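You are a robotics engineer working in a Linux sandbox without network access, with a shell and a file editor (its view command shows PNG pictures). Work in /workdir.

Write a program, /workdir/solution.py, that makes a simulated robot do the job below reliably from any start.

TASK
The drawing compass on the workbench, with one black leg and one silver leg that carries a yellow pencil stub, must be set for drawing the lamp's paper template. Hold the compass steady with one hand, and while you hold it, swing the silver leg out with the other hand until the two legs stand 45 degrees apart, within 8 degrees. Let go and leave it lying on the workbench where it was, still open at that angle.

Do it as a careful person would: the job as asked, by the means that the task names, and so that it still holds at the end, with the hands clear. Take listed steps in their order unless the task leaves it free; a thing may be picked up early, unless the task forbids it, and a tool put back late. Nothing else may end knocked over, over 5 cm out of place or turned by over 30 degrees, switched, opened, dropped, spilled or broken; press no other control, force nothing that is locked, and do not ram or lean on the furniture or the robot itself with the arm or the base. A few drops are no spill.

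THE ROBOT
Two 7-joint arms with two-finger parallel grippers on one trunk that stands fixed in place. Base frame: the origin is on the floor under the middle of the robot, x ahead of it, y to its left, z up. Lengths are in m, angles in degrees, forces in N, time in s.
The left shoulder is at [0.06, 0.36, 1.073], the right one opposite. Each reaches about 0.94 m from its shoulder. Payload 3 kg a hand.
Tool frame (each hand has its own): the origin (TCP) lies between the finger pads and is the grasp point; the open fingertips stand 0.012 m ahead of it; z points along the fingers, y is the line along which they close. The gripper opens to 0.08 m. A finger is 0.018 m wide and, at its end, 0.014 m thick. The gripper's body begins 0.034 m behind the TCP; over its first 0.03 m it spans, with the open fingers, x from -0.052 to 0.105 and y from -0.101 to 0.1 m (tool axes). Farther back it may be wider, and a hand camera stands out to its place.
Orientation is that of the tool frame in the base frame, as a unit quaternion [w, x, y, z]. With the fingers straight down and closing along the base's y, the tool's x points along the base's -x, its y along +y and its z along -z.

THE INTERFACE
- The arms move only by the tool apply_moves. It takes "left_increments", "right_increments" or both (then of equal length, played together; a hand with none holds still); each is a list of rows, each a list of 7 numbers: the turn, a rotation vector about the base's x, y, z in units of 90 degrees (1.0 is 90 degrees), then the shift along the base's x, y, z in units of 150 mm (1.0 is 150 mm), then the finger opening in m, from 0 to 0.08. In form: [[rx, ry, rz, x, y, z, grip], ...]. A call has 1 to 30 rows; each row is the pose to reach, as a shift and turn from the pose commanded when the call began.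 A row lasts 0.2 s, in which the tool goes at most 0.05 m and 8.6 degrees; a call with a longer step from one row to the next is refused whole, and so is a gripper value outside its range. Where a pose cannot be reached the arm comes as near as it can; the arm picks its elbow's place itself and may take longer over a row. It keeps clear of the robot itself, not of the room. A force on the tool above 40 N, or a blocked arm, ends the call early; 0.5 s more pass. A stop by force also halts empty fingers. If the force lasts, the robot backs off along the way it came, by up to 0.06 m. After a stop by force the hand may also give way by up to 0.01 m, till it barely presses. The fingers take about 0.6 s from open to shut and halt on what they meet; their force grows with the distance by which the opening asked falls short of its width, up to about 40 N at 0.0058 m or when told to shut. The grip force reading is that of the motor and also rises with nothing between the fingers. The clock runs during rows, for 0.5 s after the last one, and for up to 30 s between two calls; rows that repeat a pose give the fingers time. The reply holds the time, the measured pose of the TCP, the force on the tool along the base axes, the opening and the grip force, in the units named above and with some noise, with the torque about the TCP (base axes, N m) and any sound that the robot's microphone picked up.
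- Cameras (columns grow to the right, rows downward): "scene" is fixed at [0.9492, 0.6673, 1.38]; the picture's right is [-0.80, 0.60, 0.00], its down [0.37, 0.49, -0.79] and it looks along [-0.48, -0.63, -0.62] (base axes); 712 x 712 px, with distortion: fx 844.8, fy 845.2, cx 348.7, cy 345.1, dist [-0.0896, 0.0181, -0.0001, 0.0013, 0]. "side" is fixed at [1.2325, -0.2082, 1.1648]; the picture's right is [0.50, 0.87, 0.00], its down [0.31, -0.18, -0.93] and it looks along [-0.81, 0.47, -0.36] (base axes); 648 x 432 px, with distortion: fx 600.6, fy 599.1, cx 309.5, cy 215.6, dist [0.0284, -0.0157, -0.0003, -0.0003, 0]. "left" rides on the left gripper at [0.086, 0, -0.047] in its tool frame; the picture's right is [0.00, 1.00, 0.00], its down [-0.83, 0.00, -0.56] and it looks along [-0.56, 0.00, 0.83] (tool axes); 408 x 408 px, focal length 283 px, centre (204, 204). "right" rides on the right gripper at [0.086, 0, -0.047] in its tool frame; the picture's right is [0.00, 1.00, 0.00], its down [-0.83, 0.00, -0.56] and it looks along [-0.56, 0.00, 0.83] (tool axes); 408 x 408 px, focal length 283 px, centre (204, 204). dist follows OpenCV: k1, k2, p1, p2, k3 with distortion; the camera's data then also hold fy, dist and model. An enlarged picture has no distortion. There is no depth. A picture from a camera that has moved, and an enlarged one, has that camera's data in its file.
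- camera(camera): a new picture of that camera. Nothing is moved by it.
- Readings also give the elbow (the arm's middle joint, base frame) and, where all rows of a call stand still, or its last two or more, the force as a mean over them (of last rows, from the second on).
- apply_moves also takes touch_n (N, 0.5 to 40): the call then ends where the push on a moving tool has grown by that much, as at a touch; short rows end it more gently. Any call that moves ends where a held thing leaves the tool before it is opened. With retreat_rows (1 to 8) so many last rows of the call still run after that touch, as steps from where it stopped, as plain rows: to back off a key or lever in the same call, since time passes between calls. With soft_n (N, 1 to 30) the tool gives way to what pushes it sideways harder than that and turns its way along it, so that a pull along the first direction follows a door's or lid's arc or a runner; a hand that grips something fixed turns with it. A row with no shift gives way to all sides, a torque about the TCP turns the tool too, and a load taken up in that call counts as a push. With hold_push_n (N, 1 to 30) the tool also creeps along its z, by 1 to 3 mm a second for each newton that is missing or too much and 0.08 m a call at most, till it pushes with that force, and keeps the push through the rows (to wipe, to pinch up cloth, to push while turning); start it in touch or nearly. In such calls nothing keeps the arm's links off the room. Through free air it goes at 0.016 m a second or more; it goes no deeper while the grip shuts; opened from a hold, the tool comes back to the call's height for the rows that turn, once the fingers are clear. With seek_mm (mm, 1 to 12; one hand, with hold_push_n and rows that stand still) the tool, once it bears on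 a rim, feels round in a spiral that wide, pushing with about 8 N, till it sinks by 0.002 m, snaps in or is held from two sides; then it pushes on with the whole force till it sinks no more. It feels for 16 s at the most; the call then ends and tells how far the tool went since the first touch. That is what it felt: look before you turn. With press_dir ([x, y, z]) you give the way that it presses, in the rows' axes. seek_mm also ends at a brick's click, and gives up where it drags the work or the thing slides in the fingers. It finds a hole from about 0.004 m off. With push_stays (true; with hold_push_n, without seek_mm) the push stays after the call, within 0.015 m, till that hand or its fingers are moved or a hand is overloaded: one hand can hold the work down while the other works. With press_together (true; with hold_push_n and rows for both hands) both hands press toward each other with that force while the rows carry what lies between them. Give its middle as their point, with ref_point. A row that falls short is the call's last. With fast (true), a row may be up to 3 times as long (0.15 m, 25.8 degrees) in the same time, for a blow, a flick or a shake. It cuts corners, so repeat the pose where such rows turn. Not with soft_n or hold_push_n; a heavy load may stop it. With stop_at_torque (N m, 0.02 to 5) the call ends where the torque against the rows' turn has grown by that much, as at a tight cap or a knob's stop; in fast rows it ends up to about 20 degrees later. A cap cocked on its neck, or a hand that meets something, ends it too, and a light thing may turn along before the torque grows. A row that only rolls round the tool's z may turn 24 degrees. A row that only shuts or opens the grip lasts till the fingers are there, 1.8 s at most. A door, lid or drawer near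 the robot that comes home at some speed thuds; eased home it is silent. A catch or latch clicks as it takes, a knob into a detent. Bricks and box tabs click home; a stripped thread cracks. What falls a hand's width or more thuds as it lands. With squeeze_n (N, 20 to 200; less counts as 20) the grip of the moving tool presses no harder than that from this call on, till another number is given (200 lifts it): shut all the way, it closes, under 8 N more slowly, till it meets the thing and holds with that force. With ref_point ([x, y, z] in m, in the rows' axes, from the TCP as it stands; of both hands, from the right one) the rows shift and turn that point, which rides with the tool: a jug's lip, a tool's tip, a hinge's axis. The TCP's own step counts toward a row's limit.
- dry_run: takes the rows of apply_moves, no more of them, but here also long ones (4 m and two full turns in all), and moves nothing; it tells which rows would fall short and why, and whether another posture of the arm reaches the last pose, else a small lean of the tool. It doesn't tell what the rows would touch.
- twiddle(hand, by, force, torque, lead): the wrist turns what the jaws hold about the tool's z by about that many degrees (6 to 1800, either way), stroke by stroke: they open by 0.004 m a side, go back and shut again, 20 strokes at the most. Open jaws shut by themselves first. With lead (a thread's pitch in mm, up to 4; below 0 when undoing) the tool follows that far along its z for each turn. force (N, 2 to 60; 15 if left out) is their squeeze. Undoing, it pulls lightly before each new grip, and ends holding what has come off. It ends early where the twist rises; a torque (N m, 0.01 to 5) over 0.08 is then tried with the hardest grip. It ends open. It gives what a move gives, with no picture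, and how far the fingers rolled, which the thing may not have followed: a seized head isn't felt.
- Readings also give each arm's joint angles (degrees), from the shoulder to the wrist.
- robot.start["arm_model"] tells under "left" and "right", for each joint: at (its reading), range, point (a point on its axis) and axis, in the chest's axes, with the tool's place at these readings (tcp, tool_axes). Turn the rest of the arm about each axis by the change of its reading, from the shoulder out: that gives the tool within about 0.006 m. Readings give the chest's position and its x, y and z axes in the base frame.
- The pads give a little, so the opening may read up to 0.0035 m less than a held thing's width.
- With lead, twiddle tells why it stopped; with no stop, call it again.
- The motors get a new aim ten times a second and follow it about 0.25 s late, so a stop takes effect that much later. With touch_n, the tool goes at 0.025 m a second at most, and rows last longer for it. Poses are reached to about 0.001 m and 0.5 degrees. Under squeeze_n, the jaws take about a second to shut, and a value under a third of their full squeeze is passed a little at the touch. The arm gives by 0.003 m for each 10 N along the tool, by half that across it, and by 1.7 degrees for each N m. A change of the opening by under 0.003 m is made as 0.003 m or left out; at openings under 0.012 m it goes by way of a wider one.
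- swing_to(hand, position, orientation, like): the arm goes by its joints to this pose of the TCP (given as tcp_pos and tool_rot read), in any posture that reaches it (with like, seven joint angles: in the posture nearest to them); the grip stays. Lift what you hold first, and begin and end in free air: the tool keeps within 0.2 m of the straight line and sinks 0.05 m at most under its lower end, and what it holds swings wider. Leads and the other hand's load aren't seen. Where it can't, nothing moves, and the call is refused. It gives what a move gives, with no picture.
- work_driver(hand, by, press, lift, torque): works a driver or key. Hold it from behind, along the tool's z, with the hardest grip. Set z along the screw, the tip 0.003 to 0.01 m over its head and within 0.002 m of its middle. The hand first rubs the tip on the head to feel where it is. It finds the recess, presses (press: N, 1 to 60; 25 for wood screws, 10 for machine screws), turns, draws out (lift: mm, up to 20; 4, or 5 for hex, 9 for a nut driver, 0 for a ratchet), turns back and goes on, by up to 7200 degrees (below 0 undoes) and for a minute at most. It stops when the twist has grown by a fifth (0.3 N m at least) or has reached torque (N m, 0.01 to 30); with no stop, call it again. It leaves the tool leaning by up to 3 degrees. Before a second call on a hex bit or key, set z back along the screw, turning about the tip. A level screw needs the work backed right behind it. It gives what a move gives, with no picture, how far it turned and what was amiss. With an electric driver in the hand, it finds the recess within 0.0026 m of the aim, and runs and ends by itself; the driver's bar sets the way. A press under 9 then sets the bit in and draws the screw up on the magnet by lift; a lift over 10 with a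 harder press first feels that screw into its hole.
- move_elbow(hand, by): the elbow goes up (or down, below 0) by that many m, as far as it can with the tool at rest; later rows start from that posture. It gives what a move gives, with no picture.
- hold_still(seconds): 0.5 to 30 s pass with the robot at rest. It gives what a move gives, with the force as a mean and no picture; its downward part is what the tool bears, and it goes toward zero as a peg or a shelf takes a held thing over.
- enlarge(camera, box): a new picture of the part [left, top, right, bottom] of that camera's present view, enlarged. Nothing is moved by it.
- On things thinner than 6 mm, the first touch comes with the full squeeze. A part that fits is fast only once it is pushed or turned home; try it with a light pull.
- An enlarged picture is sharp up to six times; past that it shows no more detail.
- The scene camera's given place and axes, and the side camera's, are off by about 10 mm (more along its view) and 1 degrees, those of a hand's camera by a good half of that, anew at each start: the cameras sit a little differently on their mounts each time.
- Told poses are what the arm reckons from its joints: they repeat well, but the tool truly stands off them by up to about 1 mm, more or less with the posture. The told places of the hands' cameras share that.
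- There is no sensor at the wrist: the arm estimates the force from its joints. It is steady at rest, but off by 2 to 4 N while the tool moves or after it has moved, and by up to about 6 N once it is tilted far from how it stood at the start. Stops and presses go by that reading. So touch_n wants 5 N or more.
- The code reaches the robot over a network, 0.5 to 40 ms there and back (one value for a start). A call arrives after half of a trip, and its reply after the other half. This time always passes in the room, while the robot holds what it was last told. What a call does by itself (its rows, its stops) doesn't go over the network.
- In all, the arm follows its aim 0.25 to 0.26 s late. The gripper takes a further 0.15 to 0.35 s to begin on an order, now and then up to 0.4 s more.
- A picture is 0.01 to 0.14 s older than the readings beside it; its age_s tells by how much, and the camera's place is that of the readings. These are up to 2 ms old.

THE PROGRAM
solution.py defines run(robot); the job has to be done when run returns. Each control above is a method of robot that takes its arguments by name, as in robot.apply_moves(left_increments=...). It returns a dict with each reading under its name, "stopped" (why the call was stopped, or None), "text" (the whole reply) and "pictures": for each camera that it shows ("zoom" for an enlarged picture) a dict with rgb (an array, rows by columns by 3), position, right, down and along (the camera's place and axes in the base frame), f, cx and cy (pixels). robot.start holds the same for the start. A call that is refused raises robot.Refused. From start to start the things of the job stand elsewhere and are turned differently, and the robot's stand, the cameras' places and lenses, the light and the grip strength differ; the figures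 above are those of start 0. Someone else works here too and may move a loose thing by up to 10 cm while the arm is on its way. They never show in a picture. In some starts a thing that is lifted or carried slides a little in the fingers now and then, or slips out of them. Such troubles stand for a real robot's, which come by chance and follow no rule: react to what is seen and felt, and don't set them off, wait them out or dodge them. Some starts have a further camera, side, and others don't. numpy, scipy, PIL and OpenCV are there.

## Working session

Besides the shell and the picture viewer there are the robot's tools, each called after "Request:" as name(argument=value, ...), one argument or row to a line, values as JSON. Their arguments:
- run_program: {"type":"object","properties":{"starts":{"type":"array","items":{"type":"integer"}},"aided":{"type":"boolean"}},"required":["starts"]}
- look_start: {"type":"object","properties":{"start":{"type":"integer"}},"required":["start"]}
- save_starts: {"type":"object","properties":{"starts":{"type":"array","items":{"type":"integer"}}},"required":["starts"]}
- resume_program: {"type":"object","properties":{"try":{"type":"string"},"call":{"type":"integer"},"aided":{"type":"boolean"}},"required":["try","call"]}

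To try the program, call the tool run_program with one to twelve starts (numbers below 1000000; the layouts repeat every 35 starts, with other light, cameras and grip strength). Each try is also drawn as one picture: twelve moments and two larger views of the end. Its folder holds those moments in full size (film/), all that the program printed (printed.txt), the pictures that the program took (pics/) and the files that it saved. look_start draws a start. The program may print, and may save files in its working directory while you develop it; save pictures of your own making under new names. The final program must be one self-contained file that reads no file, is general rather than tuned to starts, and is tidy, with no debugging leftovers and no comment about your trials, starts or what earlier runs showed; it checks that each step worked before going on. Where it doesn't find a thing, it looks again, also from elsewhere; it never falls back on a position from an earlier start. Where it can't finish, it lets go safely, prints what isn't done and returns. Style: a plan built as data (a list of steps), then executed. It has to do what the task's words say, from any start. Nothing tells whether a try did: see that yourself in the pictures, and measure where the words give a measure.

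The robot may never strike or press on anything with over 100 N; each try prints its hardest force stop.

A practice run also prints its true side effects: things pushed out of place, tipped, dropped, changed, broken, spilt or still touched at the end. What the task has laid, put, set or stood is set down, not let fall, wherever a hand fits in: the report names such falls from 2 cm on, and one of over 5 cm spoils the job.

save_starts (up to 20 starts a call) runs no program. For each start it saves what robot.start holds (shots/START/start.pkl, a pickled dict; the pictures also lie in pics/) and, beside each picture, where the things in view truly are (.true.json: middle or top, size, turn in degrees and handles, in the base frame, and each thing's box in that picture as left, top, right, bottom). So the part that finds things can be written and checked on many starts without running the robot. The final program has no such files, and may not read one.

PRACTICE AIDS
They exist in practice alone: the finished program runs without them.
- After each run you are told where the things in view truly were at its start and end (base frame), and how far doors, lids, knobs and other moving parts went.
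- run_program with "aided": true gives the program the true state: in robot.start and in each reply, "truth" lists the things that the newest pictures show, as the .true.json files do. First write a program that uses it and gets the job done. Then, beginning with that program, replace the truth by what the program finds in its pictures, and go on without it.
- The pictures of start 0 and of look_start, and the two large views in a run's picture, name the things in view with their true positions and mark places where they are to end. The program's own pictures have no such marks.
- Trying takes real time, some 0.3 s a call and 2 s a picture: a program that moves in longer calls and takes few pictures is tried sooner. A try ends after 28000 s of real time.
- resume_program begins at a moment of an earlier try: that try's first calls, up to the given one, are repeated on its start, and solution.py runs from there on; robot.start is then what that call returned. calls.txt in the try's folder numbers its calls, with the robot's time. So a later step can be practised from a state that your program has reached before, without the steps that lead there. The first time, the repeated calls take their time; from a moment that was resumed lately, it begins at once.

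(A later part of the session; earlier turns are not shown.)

Request:
run_program(
  starts=[1,3,4,5,6,7,8,10,16,20,25,26],
  aided=true,
)

```text
start 1: the program ran to its end; ended at 115 s after 48 calls; force stops 0; side effects: none; picture: runs/009_start1/film.png
truly, at the start (base frame, m): drawing compass middle [0.833, 0.11, 0.786], turned -62.0 degrees; compass leg middle [0.819, 0.086, 0.786], turned to 12.0 degrees (shut 0.0, open 75.0); pipe lamp body middle [0.958, 0.31, 0.836], turned -114.0 degrees; teaspoon middle [0.93, -0.115, 0.787], turned -8.0 degrees
truly, at the end (base frame, m): drawing compass middle [0.834, 0.111, 0.786], turned -60.0 degrees; compass leg middle [0.779, 0.092, 0.786], turned to 46.6 degrees (shut 0.0, open 75.0)
truly, parts that move: compass leg turns from 0 (shut) to 75 (open) degrees: 12 at the start, 12 to 46.6 on the way, 46.6 at the end
    fit 1 score 0.92 guess [-0.0, 0.2, -1.7, -0.2, -0.3] -> [-0.4, -0.4, -0.8, 0.2, 0.2]
survey (0.833 0.111 298 12) err [-0.4, -0.4, -0.8, 0.2, 0.2] edge 0.533 0.0 inside 0.288 things 14079 t 28.3
plan [('take', 'l:body:out14'), ('slide', 'l:body:out14', '(0.793 0.091 278 12)'), ('take', 'r:leg:out19'), ('swing', 'r:leg:out19'), ('leave', 'left'), ('slide', 'r:leg:out19', '(0.833 0.111 298 45)'), ('leave', 'right')]
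    fit 1 score 0.52 guess [-0.4, -0.4, -0.8, 0.2, 0.2] -> [1.3, 0.2, -0.9, 0.8, 0.8]
    feel 1.0
  take l:body:out14 t=50.3 w=0.0054,0.0799 g=39.3,0.2 Mz=0.13,-0.09 true=(0.833 0.111 -62 12) err=[1.3, 0.2, 0.1, 0.8, 0.8]
  slide l:body:out14 (0.793 0.091 278 12) t=54.1 w=0.0054,0.0799 g=39.2,0.0 Mz=0.08,-0.1 true=(0.792 0.092 -82 12) err=[1.3, 0.2, 0.1, 0.2, 0.8]
    fit 1 score 0.96 guess [1.1, -0.8, 0.1, 0.2, 0.8] -> [-2.3, -3.1, -0.2, 1.2, 0.1]
    feel 0.9
  take r:leg:out19 t=71.2 w=0.0054,0.0061 g=39.0,28.9 Mz=0.13,-0.04 true=(0.793 0.093 -82 12) err=[-1.3, -3.2, 0.7, 1.2, -0.0]
    lead t=77.8 w=0.0054,0.0061 g=38.7,28.6 Mz=-0.25,-0.09 true=(0.789 0.093 -84 47) err=[-1.0, -1.3, 0.7, 3.2, 2.4]
    lead t=79.3 w=0.0054,0.0061 g=38.9,29.3 Mz=0.26,-0.24 true=(0.794 0.092 -81 47) err=[-2.3, -3.0, 0.7, 0.2, -1.6]
  leave left t=88.3 w=0.0241,0.0061 g=0.0,28.5 Mz=0.14,0.05 true=(0.793 0.094 -79 47) err=[0.1, -0.4, 0.7, -1.8, -1.6]
  slide r:leg:out19 (0.833 0.111 298 45) t=91.8 w=0.0241,0.0061 g=0.1,28.6 Mz=0.15,-0.14 true=(0.835 0.111 -60 47) err=[-0.4, -0.4, 0.7, -1.8, -1.6]
  leave right t=101.5 w=0.0241,0.0241 g=0.0,0.1 Mz=0.03,-0.16 true=(0.835 0.111 -60 47) err=[-0.4, -0.4, 0.7, -1.8, -1.6]
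    fit 1 score 0.96 guess [-0.4, 0.5, -3.8, -0.6, -0.4] -> [-0.6, -0.1, -2.7, -0.1, 0.1]
survey (0.834 0.112 300 47) err [-0.6, -0.1, -2.7, -0.1, 0.1] edge 0.534 0.0 inside 0.269 things 13499 t 114.6
plan []
Done: the compass lies in its place, open at 47 degrees.
cpu 30

start 3: the program ran to its end; ended at 737 s after 389 calls; force stops 0; side effects: compass on the floor; compass was pushed out of place; compass was dropped, not set down; picture: runs/009_start3/film.png
truly, at the start (base frame, m): drawing compass middle [0.855, -0.02, 0.786], turned -103.0 degrees; compass leg middle [0.828, -0.029, 0.784], turned to 12.0 degrees (shut 0.0, open 75.0)
truly, at the end (base frame, m): drawing compass middle [0.624, 0.004, 0.006], turned -45.0 degrees; compass leg middle [0.611, -0.026, 0.006], turned to 17.8 degrees (shut 0.0, open 75.0)
truly, parts that move: compass leg turns from 0 (shut) to 75 (open) degrees: 12 at the start, 12 to 21.4 on the way, 17.8 at the end
124.1, -25.7] -> [113.3, 209.4, -27.8, 119.7, -25.2]
Setback: the left hand doesn't see the compass where it should be.
  leave left t=327.9 w=0.0242,0.08 g=0.0,0.2 Mz=0.01,0.16 true=(0.624 0.005 -45 18) err=[115.2, 222.7, -28.0, 124.1, -25.7]
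    fit 1 score 0.51 guess [172.1, 166.3, -32.1, 134.1, -14.3] -> [168.9, 170.9, -32.0, 133.7, -14.5]
survey (0.829 0.094 89 3) err [168.9, 170.9, -32.0, 133.7, -14.5] edge 0.782 0.0 inside 0.053 things 8250 t 424.4
plan [('take', 'l:leg:out14c-5'), ('slide', 'l:leg:out14c-5', '(0.629 0.094 109 3)'), ('take', 'r:body:out19'), ('swing', 'l:leg:out14c-5'), ('leave', 'right'), ('slide', 'l:leg:out14c-5', '(0.857 -0.021 249 45)'), ('leave', 'left')]
    fit 1 score 0.19 guess [168.9, 170.9, -32.0, 133.7, -14.5] -> [171.1, 166.0, -32.1, 132.9, -15.4]
Setback: the left hand doesn't see the compass where it should be.
  leave left t=452.1 w=0.0237,0.08 g=0.1,0.2 Mz=0.0,-0.01 true=(0.624 0.005 -45 18) err=[168.9, 170.9, -32.0, 133.7, -14.5]
Setback: the compass is nowhere to be seen.
    fit 1 score 0.44 guess [295.8, 15.0, -18.5, -175.5, 36.5] -> [296.7, 16.3, -18.5, 179.3, 30.9]
survey (0.773 -0.120 134 49) err [296.7, 16.3, -18.5, 179.3, 30.9] edge 0.717 0.23 inside 0.09 things 10059 t 580.5
Setback: the hands can't get at the compass where it lies.
    fit 1 score 0.41 guess [266.5, 39.1, -11.7, -177.1, 34.4] -> [267.9, 39.4, -11.7, -161.7, 50.5]
survey (0.759 -0.097 153 68) err [267.9, 39.4, -11.7, -161.7, 50.5] edge 0.699 0.26 inside 0.104 things 9501 t 622.5
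Setback: the hands can't get at the compass where it lies.
    fit 1 score 0.39 guess [272.3, 35.9, -14.9, -174.8, 37.1] -> [272.8, 38.0, -14.9, -160.7, 51.3]
    fit 1 score 0.56 guess [227.8, 80.5, -15.5, 134.5, -13.4] -> [234.3, 80.2, -15.5, 133.7, -15.2]
survey (0.812 -0.017 89 3) err [234.3, 80.2, -15.5, 133.7, -15.2] edge 0.762 0.0 inside 0.055 things 7454 t 709.7
plan [('take', 'r:body:out14'), ('slide', 'r:body:out14', '(0.652 -0.077 99 3)'), ('take', 'l:leg:out19c-5'), ('swing', 'l:leg:out19c-5'), ('leave', 'right'), ('slide', 'l:leg:out19c-5', '(0.833 -0.013 257 45)'), ('leave', 'left')]
    fit 1 score 0.12 guess [234.3, 80.2, -15.5, 133.7, -15.2] -> [230.5, 79.6, -15.4, 131.5, -15.7]
Setback: the right hand doesn't see the compass where it should be.
  leave right t=736.9 w=0.08,0.0237 g=0.1,0.1 Mz=0.06,0.03 true=(0.624 0.005 -45 18) err=[234.3, 80.2, -15.5, 133.7, -15.2]
Not done: the compass isn't seen lying in its place, open at 45 degrees.
cpu 228

start 4: the program ran to its end; ended at 198 s after 84 calls; force stops 0; side effects: none; picture: runs/009_start4/film.png
truly, at the start (base frame, m): drawing compass middle [0.858, 0.051, 0.786], turned -84.0 degrees; compass leg middle [0.836, 0.033, 0.786], turned to 12.0 degrees (shut 0.0, open 75.0)
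truly, at the end (base frame, m): drawing compass middle [0.858, 0.051, 0.786], turned -88.0 degrees; compass leg middle [0.804, 0.055, 0.786], turned to 41.3 degrees (shut 0.0, open 75.0)
truly, parts that move: compass leg turns from 0 (shut) to 75 (open) degrees: 12 at the start, 12 to 41.3 on the way, 41.3 at the end
5, -0.4, 0.1, 0.1]
   stopped: stopped in row 25 (left hand): the held thing left the tool; the commanded pose is now the measured one
Setback: the right hand didn't arrive (stopped in row 25 (left hand): the held thing left the tool; the commanded pose is now the measured one).
  leave right t=84.2 w=0.0,0.0242 g=25.0,0.0 Mz=0.13,-0.1 true=(0.788 0.057 -122 12) err=[1.1, 1.4, -0.4, 38.1, -0.1]
Setback while letting go: the left hand has no proper hold.
  leave left t=96.9 w=0.0239,0.0242 g=0.0,0.2 Mz=0.24,0.03 true=(0.789 0.081 -149 12) err=[-15.7, 16.5, -0.4, 65.1, -0.1]
    fit 1 score 0.75 guess [-1.8, 0.8, -1.9, 0.6, -0.1] -> [-1.5, 1.3, -1.4, 0.6, -0.2]
survey (0.791 0.081 212 12) err [-1.5, 1.3, -1.4, 0.6, -0.2] edge 0.676 0.0 inside 0.115 things 10125 t 111.0
plan [('take', 'r:leg:out14'), ('slide', 'r:leg:out14', '(0.791 0.081 262 12)'), ('take', 'l:body:out19'), ('swing', 'r:leg:out14'), ('leave', 'left'), ('slide', 'r:leg:out14', '(0.860 0.051 276 45)'), ('leave', 'right')]
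    fit 1 score 0.88 guess [-1.5, 1.3, -1.4, 0.6, -0.2] -> [-1.1, 1.2, -0.5, 0.5, -0.4]
    feel -0.1
  take r:leg:out14 t=131.2 w=0.08,0.0062 g=0.0,21.8 Mz=0.06,0.0 true=(0.792 0.082 -148 12) err=[2.0, 0.4, -0.6, -0.5, -0.4]
  slide r:leg:out14 (0.791 0.081 262 12) t=135.3 w=0.08,0.0062 g=0.1,21.9 Mz=0.01,-0.14 true=(0.792 0.084 -98 12) err=[3.4, 0.1, -0.6, -0.4, -0.4]
    fit 1 score 0.51 guess [3.4, 0.1, -0.6, -0.4, -0.4] -> [1.2, -1.5, -0.7, -0.4, -1.2]
    feel 0.2
  take l:body:out19 t=152.2 w=0.0055,0.0062 g=34.4,21.2 Mz=0.27,0.01 true=(0.792 0.084 -97 12) err=[1.0, -0.6, -0.5, -1.4, -1.2]
    lead t=158.8 w=0.0062,0.0064 g=34.9,22.6 Mz=-0.45,0.58 true=(0.783 0.087 -104 41) err=[2.3, 3.0, -0.5, 5.6, 7.8]
    lead t=160.3 w=0.0057,0.0062 g=35.0,22.6 Mz=-0.2,0.34 true=(0.786 0.085 -101 41) err=[1.7, 1.7, -0.5, 2.6, 3.7]
  leave left t=170.7 w=0.0237,0.0062 g=0.1,21.7 Mz=-0.08,-0.04 true=(0.787 0.084 -103 41) err=[0.3, -1.6, -0.5, 4.6, 3.7]
  slide r:leg:out14 (0.860 0.051 276 45) t=175.1 w=0.0237,0.0062 g=0.0,21.1 Mz=-0.07,-0.03 true=(0.858 0.051 -88 41) err=[-0.0, -1.0, -0.5, 4.1, 3.7]
  leave right t=184.3 w=0.0237,0.0242 g=0.1,0.0 Mz=-0.04,0.13 true=(0.858 0.051 -88 41) err=[-0.0, -1.0, -0.5, 4.1, 3.7]
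    fit 1 score 0.98 guess [-0.4, 2.9, -2.2, 0.1, 0.1] -> [-0.5, 2.7, -1.5, -0.1, 0.2]
survey (0.860 0.051 272 42) err [-0.5, 2.7, -1.5, -0.1, 0.2] edge 0.675 -0.03 inside 0.16 things 10354 t 198.4
plan []
Done: the compass lies in its place, open at 42 degrees.
cpu 35

start 5: the program ran to its end; ended at 249 s after 116 calls; force stops 0; side effects: none; picture: runs/009_start5/film.png
truly, at the start (base frame, m): drawing compass middle [0.678, 0.147, 0.786], turned -52.0 degrees; compass leg middle [0.668, 0.121, 0.786], turned to 12.0 degrees (shut 0.0, open 75.0)
truly, at the end (base frame, m): drawing compass middle [0.685, 0.148, 0.786], turned -50.0 degrees; compass leg middle [0.64, 0.118, 0.786], turned to 42.2 degrees (shut 0.0, open 75.0)
truly, parts that move: compass leg turns from 0 (shut) to 75 (open) degrees: 12 at the start, 12 to 42.2 on the way, 42.2 at the end
 -> [-0.4, -2.2, -0.5, 0.3, -0.8]
    feel 0.5
  take r:leg:out14 t=134.3 w=0.0054,0.0058 g=31.3,28.5 Mz=0.02,-0.14 true=(0.673 0.139 -63 35) err=[-0.4, -2.2, 0.1, 0.3, -0.9]
    lead t=140.8 w=0.007,0.0058 g=31.1,28.6 Mz=-0.63,0.3 true=(0.664 0.136 -71 40) err=[0.9, 0.6, 0.1, 8.3, 9.2]
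    lead t=142.4 w=0.0061,0.0058 g=31.1,28.4 Mz=-0.52,0.14 true=(0.668 0.137 -67 40) err=[-0.4, -0.0, 0.1, 4.3, 5.1]
  leave right t=151.4 w=0.0054,0.024 g=30.8,0.0 Mz=-0.18,-0.01 true=(0.673 0.139 -63 40) err=[-0.4, -2.2, 0.1, 0.3, 5.1]
  slide l:body:out19 (0.691 0.148 310 45) t=153.8 w=0.0054,0.024 g=30.8,0.0 Mz=0.0,-0.03 true=(0.693 0.149 -50 40) err=[-0.6, -2.0, 0.1, -0.0, 5.1]
  leave left t=162.1 w=0.0246,0.024 g=0.0,0.1 Mz=-0.06,-0.02 true=(0.693 0.149 -50 40) err=[-0.6, -2.0, 0.1, -0.0, 5.1]
    fit 1 score 0.86 guess [1.9, 2.9, -3.0, 0.1, 0.6] -> [1.7, 2.0, -2.0, -0.1, 0.2]
survey (0.696 0.149 310 40) err [1.7, 2.0, -2.0, -0.1, 0.2] edge 0.623 0.0 inside 0.045 things 8013 t 173.8
plan [('take', 'l:body:out19'), ('take', 'r:leg:out14'), ('swing', 'r:leg:out14'), ('leave', 'right'), ('slide', 'l:body:out19', '(0.683 0.148 310 45)'), ('leave', 'left')]
    fit 1 score 0.5 guess [1.7, 2.0, -2.0, -0.1, 0.2] -> [3.7, -0.0, -1.8, 0.6, 0.5]
    feel 2.1
  take l:body:out19 t=191.8 w=0.0054,0.024 g=31.0,0.0 Mz=-0.01,0.06 true=(0.696 0.145 -50 40) err=[-1.3, 0.2, 0.3, 0.6, 0.4]
    fit 1 score 0.96 guess [-0.6, 1.0, 0.3, -0.4, 0.4] -> [-1.2, -0.9, -0.4, -0.4, -0.7]
    feel 0.6
  take r:leg:out14 t=208.8 w=0.0054,0.0061 g=31.3,29.6 Mz=-0.02,-0.05 true=(0.696 0.146 -49 40) err=[-0.5, -1.6, 0.2, -0.4, -0.7]
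    lead t=215.4 w=0.0064,0.0061 g=30.9,29.8 Mz=-0.43,0.21 true=(0.689 0.142 -55 42) err=[0.6, 1.4, 0.2, 5.6, 6.9]
    lead t=216.9 w=0.0058,0.0061 g=30.9,29.4 Mz=-0.26,0.1 true=(0.693 0.143 -52 42) err=[-0.6, -0.2, 0.2, 2.6, 2.8]
  leave right t=226.2 w=0.0054,0.024 g=30.8,0.0 Mz=-0.02,-0.07 true=(0.696 0.146 -49 42) err=[-0.5, -1.6, 0.2, -0.4, 2.8]
  slide l:body:out19 (0.683 0.148 310 45) t=227.5 w=0.0054,0.024 g=31.1,0.0 Mz=-0.04,-0.05 true=(0.685 0.148 -50 42) err=[-1.4, -1.3, 0.2, -0.0, 2.8]
  leave left t=235.7 w=0.0234,0.024 g=0.1,0.1 Mz=-0.17,0.01 true=(0.685 0.148 -50 42) err=[-1.4, -1.3, 0.2, -0.0, 2.8]
    fit 1 score 0.75 guess [2.8, 4.2, -4.6, 0.4, 0.6] -> [1.9, 3.4, -4.3, 2.0, 1.9]
survey (0.690 0.149 312 44) err [1.9, 3.4, -4.3, 2.0, 1.9] edge 0.625 0.0 inside 0.035 things 7638 t 248.5
plan []
Done: the compass lies in its place, open at 44 degrees.
cpu 42

start 6: the program ran to its end; ended at 123 s after 54 calls; force stops 0; side effects: none; picture: runs/009_start6/film.png
truly, at the start (base frame, m): drawing compass middle [0.784, 0.172, 0.786], turned 157.0 degrees; compass leg middle [0.78, 0.2, 0.786], turned to 12.0 degrees (shut 0.0, open 75.0); teaspoon middle [0.93, -0.115, 0.787], turned -8.0 degrees
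truly, at the end (base frame, m): drawing compass middle [0.78, 0.172, 0.786], turned 166.0 degrees; compass leg middle [0.804, 0.225, 0.786], turned to 46.4 degrees (shut 0.0, open 75.0)
truly, parts that move: compass leg turns from 0 (shut) to 75 (open) degrees: 12 at the start, 12 to 46.4 on the way, 46.4 at the end
    fit 1 score 0.8 guess [4.1, -0.8, -3.2, 0.1, 0.1] -> [3.4, 0.2, -3.2, 0.2, -0.1]
survey (0.780 0.173 157 12) err [3.4, 0.2, -3.2, 0.2, -0.1] edge 0.48 0.0 inside 0.31 things 10516 t 28.1
plan [('take', 'l:leg:out19'), ('slide', 'l:leg:out19', '(0.640 0.133 137 12)'), ('take', 'r:body:out14'), ('swing', 'l:leg:out19'), ('leave', 'right'), ('slide', 'l:leg:out19', '(0.780 0.173 165 45)'), ('leave', 'left')]
    fit 1 score 0.72 guess [3.4, 0.2, -3.2, 0.2, -0.1] -> [-4.1, 0.9, -3.6, 0.8, 1.0]
    feel 4.4
   stopped: stopped in row 2 (left hand): the held thing left the tool; the commanded pose is now the measured one
  take l:leg:out19 t=48.2 w=0.0063,0.0801 g=29.2,0.1 Mz=0.01,-0.05 true=(0.788 0.170 157 12) err=[0.4, 0.6, 0.7, 0.8, 1.0]
  slide l:leg:out19 (0.640 0.133 137 12) t=56.1 w=0.0059,0.0801 g=27.9,0.1 Mz=-0.11,-0.03 true=(0.642 0.134 136 12) err=[0.8, 0.5, 0.7, 1.2, 1.0]
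    fit 1 score 0.59 guess [0.8, 0.5, 0.7, 1.2, 1.0] -> [0.4, 0.2, 0.3, 0.2, -0.2]
    feel 0.3
  take r:body:out14 t=74.6 w=0.0059,0.0053 g=28.6,32.9 Mz=-0.09,-0.07 true=(0.641 0.133 136 12) err=[0.4, -1.2, 0.6, 0.2, -0.2]
    lead t=81.1 w=0.0059,0.0056 g=28.6,33.2 Mz=0.09,-0.39 true=(0.643 0.135 134 46) err=[0.4, 0.2, 0.6, 2.2, 2.6]
    lead t=82.6 w=0.0059,0.0053 g=28.1,33.7 Mz=-0.1,0.2 true=(0.640 0.132 137 46) err=[0.3, -1.2, 0.6, -0.8, -1.4]
  leave right t=94.1 w=0.0059,0.0245 g=27.8,0.2 Mz=0.07,-0.01 true=(0.640 0.133 137 46) err=[-0.4, -0.5, 0.6, -0.8, -1.4]
  slide l:leg:out19 (0.780 0.173 165 45) t=102.1 w=0.0059,0.0245 g=28.2,0.0 Mz=-0.03,-0.01 true=(0.780 0.172 166 46) err=[-0.1, -0.0, 0.6, -0.8, -1.4]
  leave left t=110.5 w=0.0238,0.0245 g=0.1,0.0 Mz=0.09,-0.03 true=(0.780 0.172 166 46) err=[-0.1, -0.0, 0.6, -0.8, -1.4]
    fit 1 score 0.92 guess [4.0, -1.4, -4.1, 0.4, 0.9] -> [3.2, -0.8, -4.0, 0.6, 0.4]
survey (0.777 0.174 167 47) err [3.2, -0.8, -4.0, 0.6, 0.4] edge 0.477 0.0 inside 0.324 things 9636 t 122.7
plan []
Done: the compass lies in its place, open at 47 degrees.
cpu 28

start 7: the program ran to its end; ended at 124 s after 52 calls; force stops 0; side effects: none; picture: runs/009_start7/film.png
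truly, at the start (base frame, m): drawing compass middle [0.702, 0.253, 0.786], turned -173.0 degrees; compass leg middle [0.684, 0.275, 0.786], turned to 12.0 degrees (shut 0.0, open 75.0)
truly, at the end (base frame, m): drawing compass middle [0.705, 0.254, 0.786], turned -172.0 degrees; compass leg middle [0.705, 0.31, 0.786], turned to 43.4 degrees (shut 0.0, open 75.0)
truly, parts that move: compass leg turns from 0 (shut) to 75 (open) degrees: 12 at the start, 12 to 43.4 on the way, 43.4 at the end
    fit 1 score 0.94 guess [-2.2, -0.8, -1.1, -0.1, 0.4] -> [-2.2, -0.3, -0.8, -0.2, -0.0]
survey (0.704 0.253 187 12) err [-2.2, -0.3, -0.8, -0.2, -0.0] edge 0.634 0.0 inside 0.075 things 8660 t 27.6
plan [('take', 'l:body:out14'), ('slide', 'l:body:out14', '(0.704 0.253 277 12)'), ('take', 'r:leg:out19'), ('swing', 'r:leg:out19'), ('leave', 'right'), ('slide', 'l:body:out14', '(0.704 0.253 187 45)'), ('leave', 'left')]
    fit 1 score 0.58 guess [-2.2, -0.3, -0.8, -0.2, -0.0] -> [-0.1, -1.4, -0.9, -0.2, -0.4]
    feel 1.2
  take l:body:out14 t=50.6 w=0.0054,0.08 g=32.6,0.1 Mz=0.0,0.14 true=(0.702 0.254 -173 12) err=[0.1, -0.4, 0.3, -0.2, -0.4]
  slide l:body:out14 (0.704 0.253 277 12) t=58.0 w=0.0054,0.08 g=33.1,0.0 Mz=-0.04,0.13 true=(0.703 0.253 -83 12) err=[-0.5, 1.0, 0.3, -0.2, -0.4]
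    fit 1 score 0.95 guess [-0.5, 1.0, 0.3, -0.2, -0.4] -> [0.4, 1.8, 0.8, -0.9, -0.2]
    feel -0.5
  take r:leg:out19 t=75.6 w=0.0054,0.0061 g=33.0,25.7 Mz=0.13,0.14 true=(0.704 0.254 -83 12) err=[1.3, 0.7, 0.3, -0.9, -0.2]
    lead t=82.1 w=0.0059,0.0061 g=33.3,25.6 Mz=-0.47,0.29 true=(0.699 0.256 -87 43) err=[3.3, 2.6, 0.3, 3.1, 5.7]
    lead t=83.6 w=0.0056,0.0061 g=33.2,25.2 Mz=-0.08,0.16 true=(0.701 0.255 -85 43) err=[2.3, 1.6, 0.3, 1.1, 1.7]
  leave right t=93.6 w=0.0054,0.024 g=32.8,0.0 Mz=-0.05,0.09 true=(0.703 0.253 -83 43) err=[0.4, 1.8, 0.3, -0.9, 1.6]
  slide l:body:out14 (0.704 0.253 187 45) t=100.8 w=0.0054,0.024 g=33.3,0.0 Mz=0.11,0.05 true=(0.705 0.254 -172 43) err=[1.0, 1.3, 0.3, -1.2, 1.6]
  leave left t=113.3 w=0.0245,0.024 g=0.1,0.2 Mz=-0.05,0.01 true=(0.705 0.254 -172 43) err=[1.0, 1.3, 0.3, -1.2, 1.6]
    fit 1 score 0.97 guess [-2.6, -0.5, -1.3, -0.1, 0.3] -> [-2.5, -0.2, -1.0, -0.1, -0.1]
survey (0.707 0.255 188 43) err [-2.5, -0.2, -1.0, -0.1, -0.1] edge 0.635 0.0 inside 0.086 things 9536 t 123.9
plan []
Done: the compass lies in its place, open at 43 degrees.
cpu 27

start 8: the program ran to its end; ended at 206 s after 90 calls; force stops 0; side effects: none; picture: runs/009_start8/film.png
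truly, at the start (base frame, m): drawing compass middle [0.82, -0.017, 0.786], turned 99.0 degrees; compass leg middle [0.842, 0.001, 0.786], turned to 12.0 degrees (shut 0.0, open 75.0); pencil middle [0.861, -0.535, 0.784], turned 4.0 degrees
truly, at the end (base frame, m): drawing compass middle [0.817, -0.015, 0.786], turned 98.0 degrees; compass leg middle [0.872, -0.014, 0.786], turned to 42.7 degrees (shut 0.0, open 75.0)
truly, parts that move: compass leg turns from 0 (shut) to 75 (open) degrees: 12 at the start, 11.8 to 42.7 on the way, 42.7 at the end
ey (0.818 -0.017 100 12) err [0.8, 1.1, -5.0, 0.8, 0.2] edge 0.628 0.03 inside 0.201 things 10009 t 73.3
plan [('take', 'r:body:out19c5'), ('slide', 'r:body:out19c5', '(0.738 -0.017 130 12)'), ('take', 'l:leg:out14'), ('swing', 'l:leg:out14'), ('leave', 'left'), ('slide', 'r:body:out19c5', '(0.818 -0.017 100 45)'), ('leave', 'right')]
    fit 1 score 0.68 guess [0.8, 1.1, -5.0, 0.8, 0.2] -> [5.2, 0.2, -4.6, 0.5, 0.5]
Setback: something is under the right hand's fingers.
  leave right t=103.7 w=0.0801,0.024 g=0.0,0.1 Mz=0.15,-0.09 true=(0.820 -0.017 99 12) err=[5.2, 0.2, -4.6, 0.5, 0.5]
    fit 1 score 0.95 guess [1.5, 0.6, -5.8, 0.8, 0.9] -> [0.7, 1.0, -4.9, 0.8, 0.2]
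survey (0.818 -0.017 100 12) err [0.7, 1.0, -4.9, 0.8, 0.2] edge 0.621 -0.03 inside 0.209 things 10216 t 118.0
plan [('take', 'r:body:out8c5'), ('slide', 'r:body:out8c5', '(0.738 0.003 130 12)'), ('take', 'l:leg:out19'), ('swing', 'l:leg:out19'), ('leave', 'left'), ('slide', 'r:body:out8c5', '(0.818 -0.017 100 45)'), ('leave', 'right')]
    fit 1 score 0.7 guess [0.7, 1.0, -4.9, 0.8, 0.2] -> [3.4, -0.3, -4.5, 0.6, 0.0]
    feel 4.5
  take r:body:out8c5 t=137.1 w=0.0801,0.0048 g=0.1,38.8 Mz=0.01,0.0 true=(0.820 -0.016 99 12) err=[2.4, -0.1, 0.0, 0.6, 0.0]
  slide r:body:out8c5 (0.738 0.003 130 12) t=142.7 w=0.0801,0.0048 g=0.1,39.2 Mz=0.01,-0.14 true=(0.739 0.000 130 12) err=[2.7, -1.0, 0.0, -0.2, 0.0]
    fit 1 score 0.67 guess [2.7, -1.0, 0.0, -0.2, 0.0] -> [-1.4, -2.5, -0.8, 0.9, -0.7]
    feel 0.8
  take l:leg:out19 t=158.8 w=0.0061,0.0048 g=27.0,39.0 Mz=-0.2,0.03 true=(0.739 -0.001 130 12) err=[-0.7, -3.2, 0.0, 0.9, -0.5]
    lead t=165.3 w=0.006,0.0053 g=24.4,39.4 Mz=0.21,-0.63 true=(0.745 0.003 125 43) err=[0.5, -0.2, 0.0, 5.9, 6.4]
    lead t=166.9 w=0.006,0.0049 g=23.3,39.1 Mz=-0.11,-0.44 true=(0.741 0.002 128 43) err=[-0.7, -1.8, 0.0, 2.9, 2.3]
  leave left t=176.9 w=0.024,0.0048 g=0.0,39.0 Mz=0.05,-0.01 true=(0.739 0.000 130 43) err=[-1.4, -2.5, 0.0, 0.9, 2.3]
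  slide r:body:out8c5 (0.818 -0.017 100 45) t=182.6 w=0.024,0.0048 g=0.0,38.8 Mz=0.15,0.07 true=(0.817 -0.015 98 43) err=[-1.8, -2.6, 0.0, 1.8, 2.3]
  leave right t=192.0 w=0.024,0.0238 g=0.0,0.1 Mz=0.13,0.09 true=(0.817 -0.015 98 43) err=[-1.8, -2.6, 0.0, 1.8, 2.3]
    fit 1 score 0.93 guess [1.1, -0.2, -6.4, 1.3, 1.1] -> [0.2, 0.2, -5.6, 1.1, 0.0]
survey (0.816 -0.015 99 43) err [0.2, 0.2, -5.6, 1.1, 0.0] edge 0.626 0.0 inside 0.216 things 10044 t 206.5
plan []
Done: the compass lies in its place, open at 43 degrees.
cpu 41

start 10: the program ran to its end; ended at 196 s after 86 calls; force stops 0; side effects: none; picture: runs/009_start10/film.png
truly, at the start (base frame, m): drawing compass middle [0.701, 0.287, 0.786], turned 7.0 degrees; compass leg middle [0.719, 0.265, 0.786], turned to 12.0 degrees (shut 0.0, open 75.0); teaspoon middle [0.93, -0.115, 0.787], turned -8.0 degrees
truly, at the end (base frame, m): drawing compass middle [0.703, 0.288, 0.786], turned 6.0 degrees; compass leg middle [0.702, 0.232, 0.786], turned to 43.3 degrees (shut 0.0, open 75.0)
truly, parts that move: compass leg turns from 0 (shut) to 75 (open) degrees: 12 at the start, 12 to 43.3 on the way, 43.3 at the end
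,0.08 g=34.8,0.0 Mz=0.18,-0.01 true=(0.681 0.268 -73 12) err=[0.4, -0.1, 0.3, 0.2, 0.4]
    fit 1 score 0.93 guess [0.4, -0.1, 0.3, 0.2, 0.4] -> [-2.6, -0.8, -0.1, 1.4, 0.7]
    feel 0.4
Setback: the right hand has no proper hold.
  leave right t=81.3 w=0.0053,0.0235 g=35.1,0.0 Mz=0.01,-0.05 true=(0.682 0.267 -73 12) err=[-3.8, -1.5, 0.3, 1.4, 0.6]
  slide l:body:out14 (0.701 0.287 7 12) t=88.7 w=0.0053,0.0235 g=35.0,0.0 Mz=0.08,-0.07 true=(0.704 0.287 6 12) err=[-3.0, -0.7, 0.3, 1.2, 0.6]
  leave left t=96.0 w=0.0244,0.0235 g=0.0,0.1 Mz=0.01,0.01 true=(0.704 0.286 6 12) err=[-2.9, 0.3, 0.3, 1.2, 0.6]
    fit 1 score 0.84 guess [-0.0, 0.9, 0.6, 0.3, 1.0] -> [-0.6, 0.3, 0.9, 0.2, 0.4]
survey (0.704 0.287 366 12) err [-0.6, 0.3, 0.9, 0.2, 0.4] edge 0.584 0.0 inside 0.115 things 12366 t 106.1
plan [('take', 'l:body:out19'), ('slide', 'l:body:out19', '(0.664 0.267 286 12)'), ('take', 'r:leg:out14'), ('swing', 'r:leg:out14'), ('leave', 'right'), ('slide', 'l:body:out19', '(0.701 0.287 7 45)'), ('leave', 'left')]
    fit 1 score 0.64 guess [-0.6, 0.3, 0.9, 0.2, 0.4] -> [-1.0, 0.4, 0.7, -0.3, -0.1]
    feel -0.4
  take l:body:out19 t=126.0 w=0.0053,0.0235 g=35.0,0.1 Mz=0.12,0.0 true=(0.704 0.285 6 12) err=[-0.9, 1.4, 0.3, -0.3, -0.1]
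  slide l:body:out19 (0.664 0.267 286 12) t=134.1 w=0.0053,0.0235 g=34.7,0.1 Mz=0.06,-0.04 true=(0.662 0.264 -74 12) err=[-1.8, 1.8, 0.3, 0.2, -0.1]
    fit 1 score 0.97 guess [-0.8, 1.5, 0.3, 0.2, -0.1] -> [-1.5, -1.3, -0.0, 0.8, 0.3]
    feel 0.4
  take r:leg:out14 t=152.1 w=0.0053,0.0062 g=35.1,29.2 Mz=-0.06,-0.05 true=(0.662 0.266 -74 12) err=[-0.6, -1.6, 0.4, 0.8, 0.1]
    lead t=158.6 w=0.0057,0.0062 g=35.0,29.2 Mz=-0.59,0.07 true=(0.656 0.266 -78 43) err=[0.1, 1.3, 0.4, 4.8, 5.8]
    lead t=160.1 w=0.0053,0.0062 g=34.7,30.0 Mz=-0.14,0.03 true=(0.660 0.265 -75 43) err=[-1.3, -0.4, 0.4, 1.8, 1.7]
  leave right t=170.1 w=0.0053,0.0242 g=35.3,0.1 Mz=0.14,0.05 true=(0.662 0.265 -74 43) err=[-1.5, -1.3, 0.4, 0.8, 1.7]
  slide l:body:out19 (0.701 0.287 7 45) t=178.4 w=0.0053,0.0242 g=35.1,0.1 Mz=0.01,0.07 true=(0.703 0.287 6 43) err=[-2.0, -0.8, 0.4, 1.2, 1.7]
  leave left t=185.9 w=0.0244,0.0242 g=0.2,0.1 Mz=-0.13,0.02 true=(0.703 0.287 6 43) err=[-2.0, -0.8, 0.4, 1.2, 1.7]
    fit 1 score 0.88 guess [1.2, -0.3, -0.9, 0.6, 0.4] -> [0.6, -0.5, 0.0, 0.5, 0.4]
survey (0.704 0.287 7 44) err [0.6, -0.5, 0.0, 0.5, 0.4] edge 0.584 0.0 inside 0.106 things 12174 t 196.2
plan []
Done: the compass lies in its place, open at 44 degrees.
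cpu 37

start 16: the program ran to its end; ended at 124 s after 50 calls; force stops 0; side effects: none; picture: runs/009_start16/film.png
truly, at the start (base frame, m): drawing compass middle [0.871, -0.038, 0.786], turned -12.0 degrees; compass leg middle [0.881, -0.065, 0.786], turned to 12.0 degrees (shut 0.0, open 75.0); pencil middle [0.839, -0.535, 0.784], turned 4.0 degrees
truly, at the end (base frame, m): drawing compass middle [0.874, -0.038, 0.786], turned -12.0 degrees; compass leg middle [0.85, -0.092, 0.786], turned to 47.3 degrees (shut 0.0, open 75.0)
truly, parts that move: compass leg turns from 0 (shut) to 75 (open) degrees: 12 at the start, 12 to 48 on the way, 47.3 at the end
    fit 1 score 0.79 guess [2.3, 1.2, 0.5, -0.9, -0.7] -> [1.7, 0.4, 1.2, -0.6, 0.2]
survey (0.873 -0.038 347 12) err [1.7, 0.4, 1.2, -0.6, 0.2] edge 0.638 0.03 inside 0.226 things 10524 t 28.7
plan [('take', 'l:body:out14'), ('slide', 'l:body:out14', '(0.793 0.002 297 12)'), ('take', 'r:leg:out19'), ('swing', 'r:leg:out19'), ('leave', 'right'), ('slide', 'l:body:out14', '(0.873 -0.038 347 45)'), ('leave', 'left')]
    fit 1 score 0.54 guess [1.7, 0.4, 1.2, -0.6, 0.2] -> [-1.4, -0.1, 1.2, -0.0, 0.4]
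    feel -1.1
  take l:body:out14 t=49.4 w=0.0053,0.0799 g=44.1,0.1 Mz=0.2,0.02 true=(0.871 -0.037 -12 12) err=[-1.2, -1.0, 0.1, -0.0, 0.3]
  slide l:body:out14 (0.793 0.002 297 12) t=57.0 w=0.0053,0.0799 g=44.2,0.1 Mz=-0.09,-0.03 true=(0.794 0.001 -62 12) err=[-1.7, 0.1, 0.1, -0.6, 0.3]
    fit 1 score 0.92 guess [-1.3, -1.2, 0.1, -0.6, 0.3] -> [0.2, -1.3, 0.5, -0.4, 0.0]
    feel -0.4
  take r:leg:out19 t=75.3 w=0.0053,0.0059 g=43.4,27.0 Mz=0.05,0.13 true=(0.794 0.002 -62 12) err=[0.6, -0.4, 0.1, -0.4, -0.3]
    lead t=81.8 w=0.0053,0.0059 g=44.4,27.1 Mz=-0.32,0.15 true=(0.793 0.002 -63 48) err=[1.5, -0.9, 0.1, 0.6, 1.0]
    lead t=83.3 w=0.0053,0.0059 g=43.7,27.6 Mz=0.29,0.0 true=(0.796 0.002 -61 47) err=[0.1, -1.3, 0.1, -1.4, -2.4]
  leave right t=92.4 w=0.0053,0.0241 g=44.0,0.1 Mz=-0.05,-0.02 true=(0.794 0.002 -62 47) err=[0.6, -0.4, 0.1, -0.4, -2.3]
  slide l:body:out14 (0.873 -0.038 347 45) t=100.0 w=0.0053,0.0241 g=44.3,0.1 Mz=0.21,-0.07 true=(0.873 -0.038 -12 47) err=[-0.3, 0.0, 0.1, -0.6, -2.3]
  leave left t=109.3 w=0.0241,0.0241 g=0.0,0.0 Mz=0.12,-0.06 true=(0.874 -0.038 -12 47) err=[-1.3, -0.2, 0.1, -0.6, -2.3]
    fit 1 score 0.93 guess [2.2, 1.2, -0.4, -0.7, 0.4] -> [1.6, 0.8, 0.5, -0.5, 0.2]
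survey (0.876 -0.038 348 48) err [1.6, 0.8, 0.5, -0.5, 0.2] edge 0.636 0.0 inside 0.216 things 10763 t 123.6
plan []
Done: the compass lies in its place, open at 48 degrees.
cpu 28

start 20: the program ran to its end; ended at 126 s after 52 calls; force stops 0; side effects: none; picture: runs/009_start20/film.png
truly, at the start (base frame, m): drawing compass middle [0.806, -0.132, 0.786], turned -166.0 degrees; compass leg middle [0.786, -0.112, 0.786], turned to 12.0 degrees (shut 0.0, open 75.0); pipe lamp body middle [1.008, 0.26, 0.836], turned -114.0 degrees
truly, at the end (base frame, m): drawing compass middle [0.806, -0.142, 0.786], turned -165.0 degrees; compass leg middle [0.801, -0.085, 0.786], turned to 45.9 degrees (shut 0.0, open 75.0)
truly, parts that move: compass leg turns from 0 (shut) to 75 (open) degrees: 12 at the start, 12 to 45.9 on the way, 45.9 at the end
    fit 1 score 0.9 guess [2.4, -0.6, -0.1, 0.3, 0.6] -> [1.3, 0.0, -0.2, 0.3, -0.0]
survey (0.805 -0.132 194 12) err [1.3, 0.0, -0.2, 0.3, -0.0] edge 0.632 0.0 inside 0.176 things 11718 t 28.6
plan [('take', 'l:leg:out19'), ('slide', 'l:leg:out19', '(0.725 -0.132 144 12)'), ('take', 'r:body:out14'), ('swing', 'l:leg:out19'), ('leave', 'right'), ('slide', 'l:leg:out19', '(0.805 -0.140 194 45)'), ('leave', 'left')]
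    fit 1 score 0.88 guess [1.3, 0.0, -0.2, 0.3, -0.0] -> [0.7, 0.4, -0.6, 0.4, -0.1]
    feel 0.7
  take l:leg:out19 t=49.6 w=0.006,0.0799 g=23.3,0.0 Mz=-0.12,0.02 true=(0.807 -0.132 -165 12) err=[1.7, 0.1, 0.0, -0.6, -0.1]
  slide l:leg:out19 (0.725 -0.132 144 12) t=57.1 w=0.006,0.0799 g=23.4,0.1 Mz=0.0,0.01 true=(0.726 -0.133 144 12) err=[1.6, 0.1, 0.0, 0.3, -0.1]
    fit 1 score 0.47 guess [1.6, 0.1, 0.0, 0.3, -0.1] -> [1.5, -0.7, -0.4, 0.2, -0.3]
    feel 0.6
  take r:body:out14 t=75.9 w=0.006,0.0053 g=23.8,45.0 Mz=0.22,-0.16 true=(0.726 -0.132 145 12) err=[0.9, 0.1, 0.2, -0.8, -0.3]
    lead t=82.5 w=0.006,0.0055 g=24.4,44.8 Mz=0.31,-0.51 true=(0.728 -0.130 142 46) err=[1.7, 0.7, 0.2, 2.2, 3.1]
    lead t=84.0 w=0.0059,0.0053 g=23.4,45.2 Mz=0.11,0.05 true=(0.726 -0.133 145 46) err=[1.4, -0.7, 0.2, -0.8, -0.9]
  leave right t=95.9 w=0.0059,0.0244 g=23.4,0.0 Mz=0.12,-0.12 true=(0.725 -0.133 145 46) err=[0.6, -1.3, 0.2, -0.8, -0.9]
  slide l:leg:out19 (0.805 -0.140 194 45) t=103.2 w=0.0059,0.0244 g=23.4,0.0 Mz=-0.2,-0.11 true=(0.806 -0.142 -165 46) err=[0.8, -1.9, 0.2, -0.7, -0.9]
  leave left t=112.9 w=0.0239,0.0244 g=0.0,0.1 Mz=-0.14,-0.11 true=(0.806 -0.142 -165 46) err=[0.8, -1.9, 0.2, -0.7, -0.9]
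    fit 1 score 0.9 guess [1.2, -0.6, -1.4, -0.1, 1.4] -> [0.2, -0.1, -1.1, -0.2, 0.0]
survey (0.806 -0.142 195 46) err [0.2, -0.1, -1.1, -0.2, 0.0] edge 0.634 0.0 inside 0.183 things 11813 t 126.2
plan []
Done: the compass lies in its place, open at 46 degrees.
cpu 27

start 25: the program ran to its end; ended at 117 s after 49 calls; force stops 0; side effects: none; picture: runs/009_start25/film.png
truly, at the start (base frame, m): drawing compass middle [0.819, -0.004, 0.786], turned 145.0 degrees; compass leg middle [0.82, 0.025, 0.786], turned to 12.0 degrees (shut 0.0, open 75.0); teaspoon middle [0.98, -0.165, 0.787], turned -8.0 degrees
truly, at the end (base frame, m): drawing compass middle [0.819, -0.003, 0.786], turned 155.0 degrees; compass leg middle [0.854, 0.045, 0.786], turned to 47.3 degrees (shut 0.0, open 75.0)
truly, parts that move: compass leg turns from 0 (shut) to 75 (open) degrees: 12 at the start, 12 to 47.5 on the way, 47.3 at the end
    fit 1 score 0.82 guess [0.6, -1.2, 0.4, 0.4, 1.6] -> [0.8, -1.3, 0.8, 0.3, 0.4]
survey (0.819 -0.002 145 12) err [0.8, -1.3, 0.8, 0.3, 0.4] edge 0.634 0.0 inside 0.196 things 9740 t 27.7
plan [('take', 'l:leg:out19'), ('slide', 'l:leg:out19', '(0.739 -0.042 135 12)'), ('take', 'r:body:out8'), ('swing', 'l:leg:out19'), ('leave', 'right'), ('slide', 'l:leg:out19', '(0.819 -0.002 153 45)'), ('leave', 'left')]
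    fit 1 score 0.75 guess [0.8, -1.3, 0.8, 0.3, 0.4] -> [-0.6, -1.2, -0.2, 0.7, -0.6]
    feel 0.5
  take l:leg:out19 t=47.5 w=0.0061,0.0799 g=21.6,0.0 Mz=-0.04,0.0 true=(0.821 -0.004 147 12) err=[1.3, 1.3, 0.3, -1.3, -0.6]
  slide l:leg:out19 (0.739 -0.042 135 12) t=52.1 w=0.0061,0.0799 g=21.2,0.1 Mz=-0.01,0.01 true=(0.739 -0.043 136 12) err=[0.9, -0.0, 0.3, -0.7, -0.6]
    fit 1 score 0.43 guess [1.6, 0.7, 0.3, -0.7, -0.6] -> [0.8, 1.4, -0.2, 0.5, -0.6]
    feel 0.7
  take r:body:out8 t=69.7 w=0.0061,0.0054 g=21.3,34.6 Mz=-0.15,0.04 true=(0.739 -0.043 136 12) err=[0.1, 0.7, 0.5, 0.5, -0.6]
    lead t=76.2 w=0.0061,0.0054 g=21.0,34.8 Mz=0.05,-0.09 true=(0.741 -0.044 135 48) err=[1.5, 0.7, 0.5, 1.5, 1.5]
    lead t=77.8 w=0.0061,0.0054 g=21.3,35.2 Mz=-0.04,0.34 true=(0.737 -0.045 137 47) err=[0.0, -0.8, 0.5, -0.5, -2.4]
  leave right t=89.1 w=0.0061,0.0245 g=21.1,0.0 Mz=0.0,0.0 true=(0.738 -0.045 138 47) err=[0.1, 0.7, 0.5, -1.5, -2.3]
  slide l:leg:out19 (0.819 -0.002 153 45) t=94.1 w=0.0061,0.0245 g=21.1,0.0 Mz=-0.05,0.06 true=(0.819 -0.003 155 47) err=[1.0, 0.8, 0.5, -1.7, -2.3]
  leave left t=103.0 w=0.0241,0.0245 g=0.0,0.2 Mz=-0.01,0.03 true=(0.819 -0.003 155 47) err=[1.0, 0.8, 0.5, -1.7, -2.3]
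    fit 1 score 0.86 guess [0.7, -1.6, 1.2, 0.6, 1.5] -> [0.5, -1.2, 1.5, 0.1, 0.2]
survey (0.819 -0.002 155 47) err [0.5, -1.2, 1.5, 0.1, 0.2] edge 0.634 0.03 inside 0.213 things 9856 t 117.3
plan []
Done: the compass lies in its place, open at 47 degrees.
cpu 27

start 26: the program ran to its end; ended at 111 s after 49 calls; force stops 0; side effects: none; picture: runs/009_start26/film.png
truly, at the start (base frame, m): drawing compass middle [0.672, 0.113, 0.786], turned 50.0 degrees; compass leg middle [0.7, 0.109, 0.786], turned to 12.0 degrees (shut 0.0, open 75.0); marked pipe middle [0.92, 0.53, 0.848], turned -90.0 degrees; teaspoon middle [0.93, -0.165, 0.787], turned -8.0 degrees; pipe lamp body middle [0.958, 0.26, 0.836], turned -114.0 degrees; pipe cradle middle [0.92, 0.53, 0.798], turned -90.0 degrees
truly, at the end (base frame, m): drawing compass middle [0.674, 0.113, 0.786], turned 50.0 degrees; compass leg middle [0.711, 0.07, 0.786], turned to 45.1 degrees (shut 0.0, open 75.0)
truly, parts that move: compass leg turns from 0 (shut) to 75 (open) degrees: 12 at the start, 12 to 45.1 on the way, 45.1 at the end
    fit 1 score 0.86 guess [0.9, -2.5, -2.7, 0.9, 1.2] -> [0.5, -2.4, -2.0, 0.8, 0.4]
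survey (0.674 0.112 51 12) err [0.5, -2.4, -2.0, 0.8, 0.4] edge 0.584 0.0 inside 0.094 things 9103 t 26.7
plan [('take', 'r:body:out19'), ('slide', 'r:body:out19', '(0.674 0.112 81 12)'), ('take', 'l:leg:out14'), ('swing', 'l:leg:out14'), ('leave', 'left'), ('slide', 'r:body:out19', '(0.674 0.112 51 45)'), ('leave', 'right')]
    fit 1 score 0.55 guess [0.5, -2.4, -2.0, 0.8, 0.4] -> [3.4, 0.2, -0.9, 0.4, 0.2]
    feel 1.6
  take r:body:out19 t=46.0 w=0.0801,0.0054 g=0.0,45.2 Mz=-0.16,0.08 true=(0.673 0.114 50 12) err=[1.2, -0.3, 0.7, 0.4, 0.2]
  slide r:body:out19 (0.674 0.112 81 12) t=48.9 w=0.0801,0.0054 g=0.1,44.8 Mz=-0.17,0.06 true=(0.673 0.111 81 12) err=[1.0, -0.3, 0.7, -0.2, 0.2]
    fit 1 score 0.69 guess [1.0, -0.3, 0.7, -0.2, 0.2] -> [-1.3, -1.4, 0.2, 0.7, 0.4]
    feel 1.2
  take l:leg:out14 t=67.0 w=0.006,0.0051 g=27.2,45.2 Mz=-0.19,0.07 true=(0.673 0.110 81 12) err=[-0.3, -1.3, 1.4, 0.7, 0.4]
    lead t=73.5 w=0.006,0.0054 g=27.3,45.2 Mz=0.09,-0.34 true=(0.678 0.108 78 45) err=[0.3, 0.9, 1.4, 3.7, 4.0]
    lead t=75.1 w=0.006,0.0051 g=27.6,45.1 Mz=-0.28,0.44 true=(0.673 0.111 81 45) err=[-1.3, -1.4, 1.4, 0.7, -0.1]
  leave left t=86.7 w=0.024,0.0051 g=0.0,45.8 Mz=0.04,0.13 true=(0.673 0.111 81 45) err=[-1.3, -1.4, 1.4, 0.7, -0.1]
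  slide r:body:out19 (0.674 0.112 51 45) t=89.6 w=0.024,0.0051 g=0.0,44.9 Mz=0.02,-0.03 true=(0.674 0.112 50 45) err=[-0.8, -0.8, 1.4, 0.8, -0.1]
  leave right t=98.8 w=0.024,0.0243 g=0.1,0.0 Mz=0.07,0.12 true=(0.674 0.112 50 45) err=[-0.8, -0.8, 1.4, 0.8, -0.1]
    fit 1 score 0.96 guess [0.5, -2.6, -0.9, 1.0, 0.8] -> [0.3, -2.4, -0.4, 0.9, 0.3]
survey (0.676 0.112 51 45) err [0.3, -2.4, -0.4, 0.9, 0.3] edge 0.586 0.0 inside 0.098 things 9334 t 110.6
plan []
Done: the compass lies in its place, open at 45 degrees.
cpu 26
```

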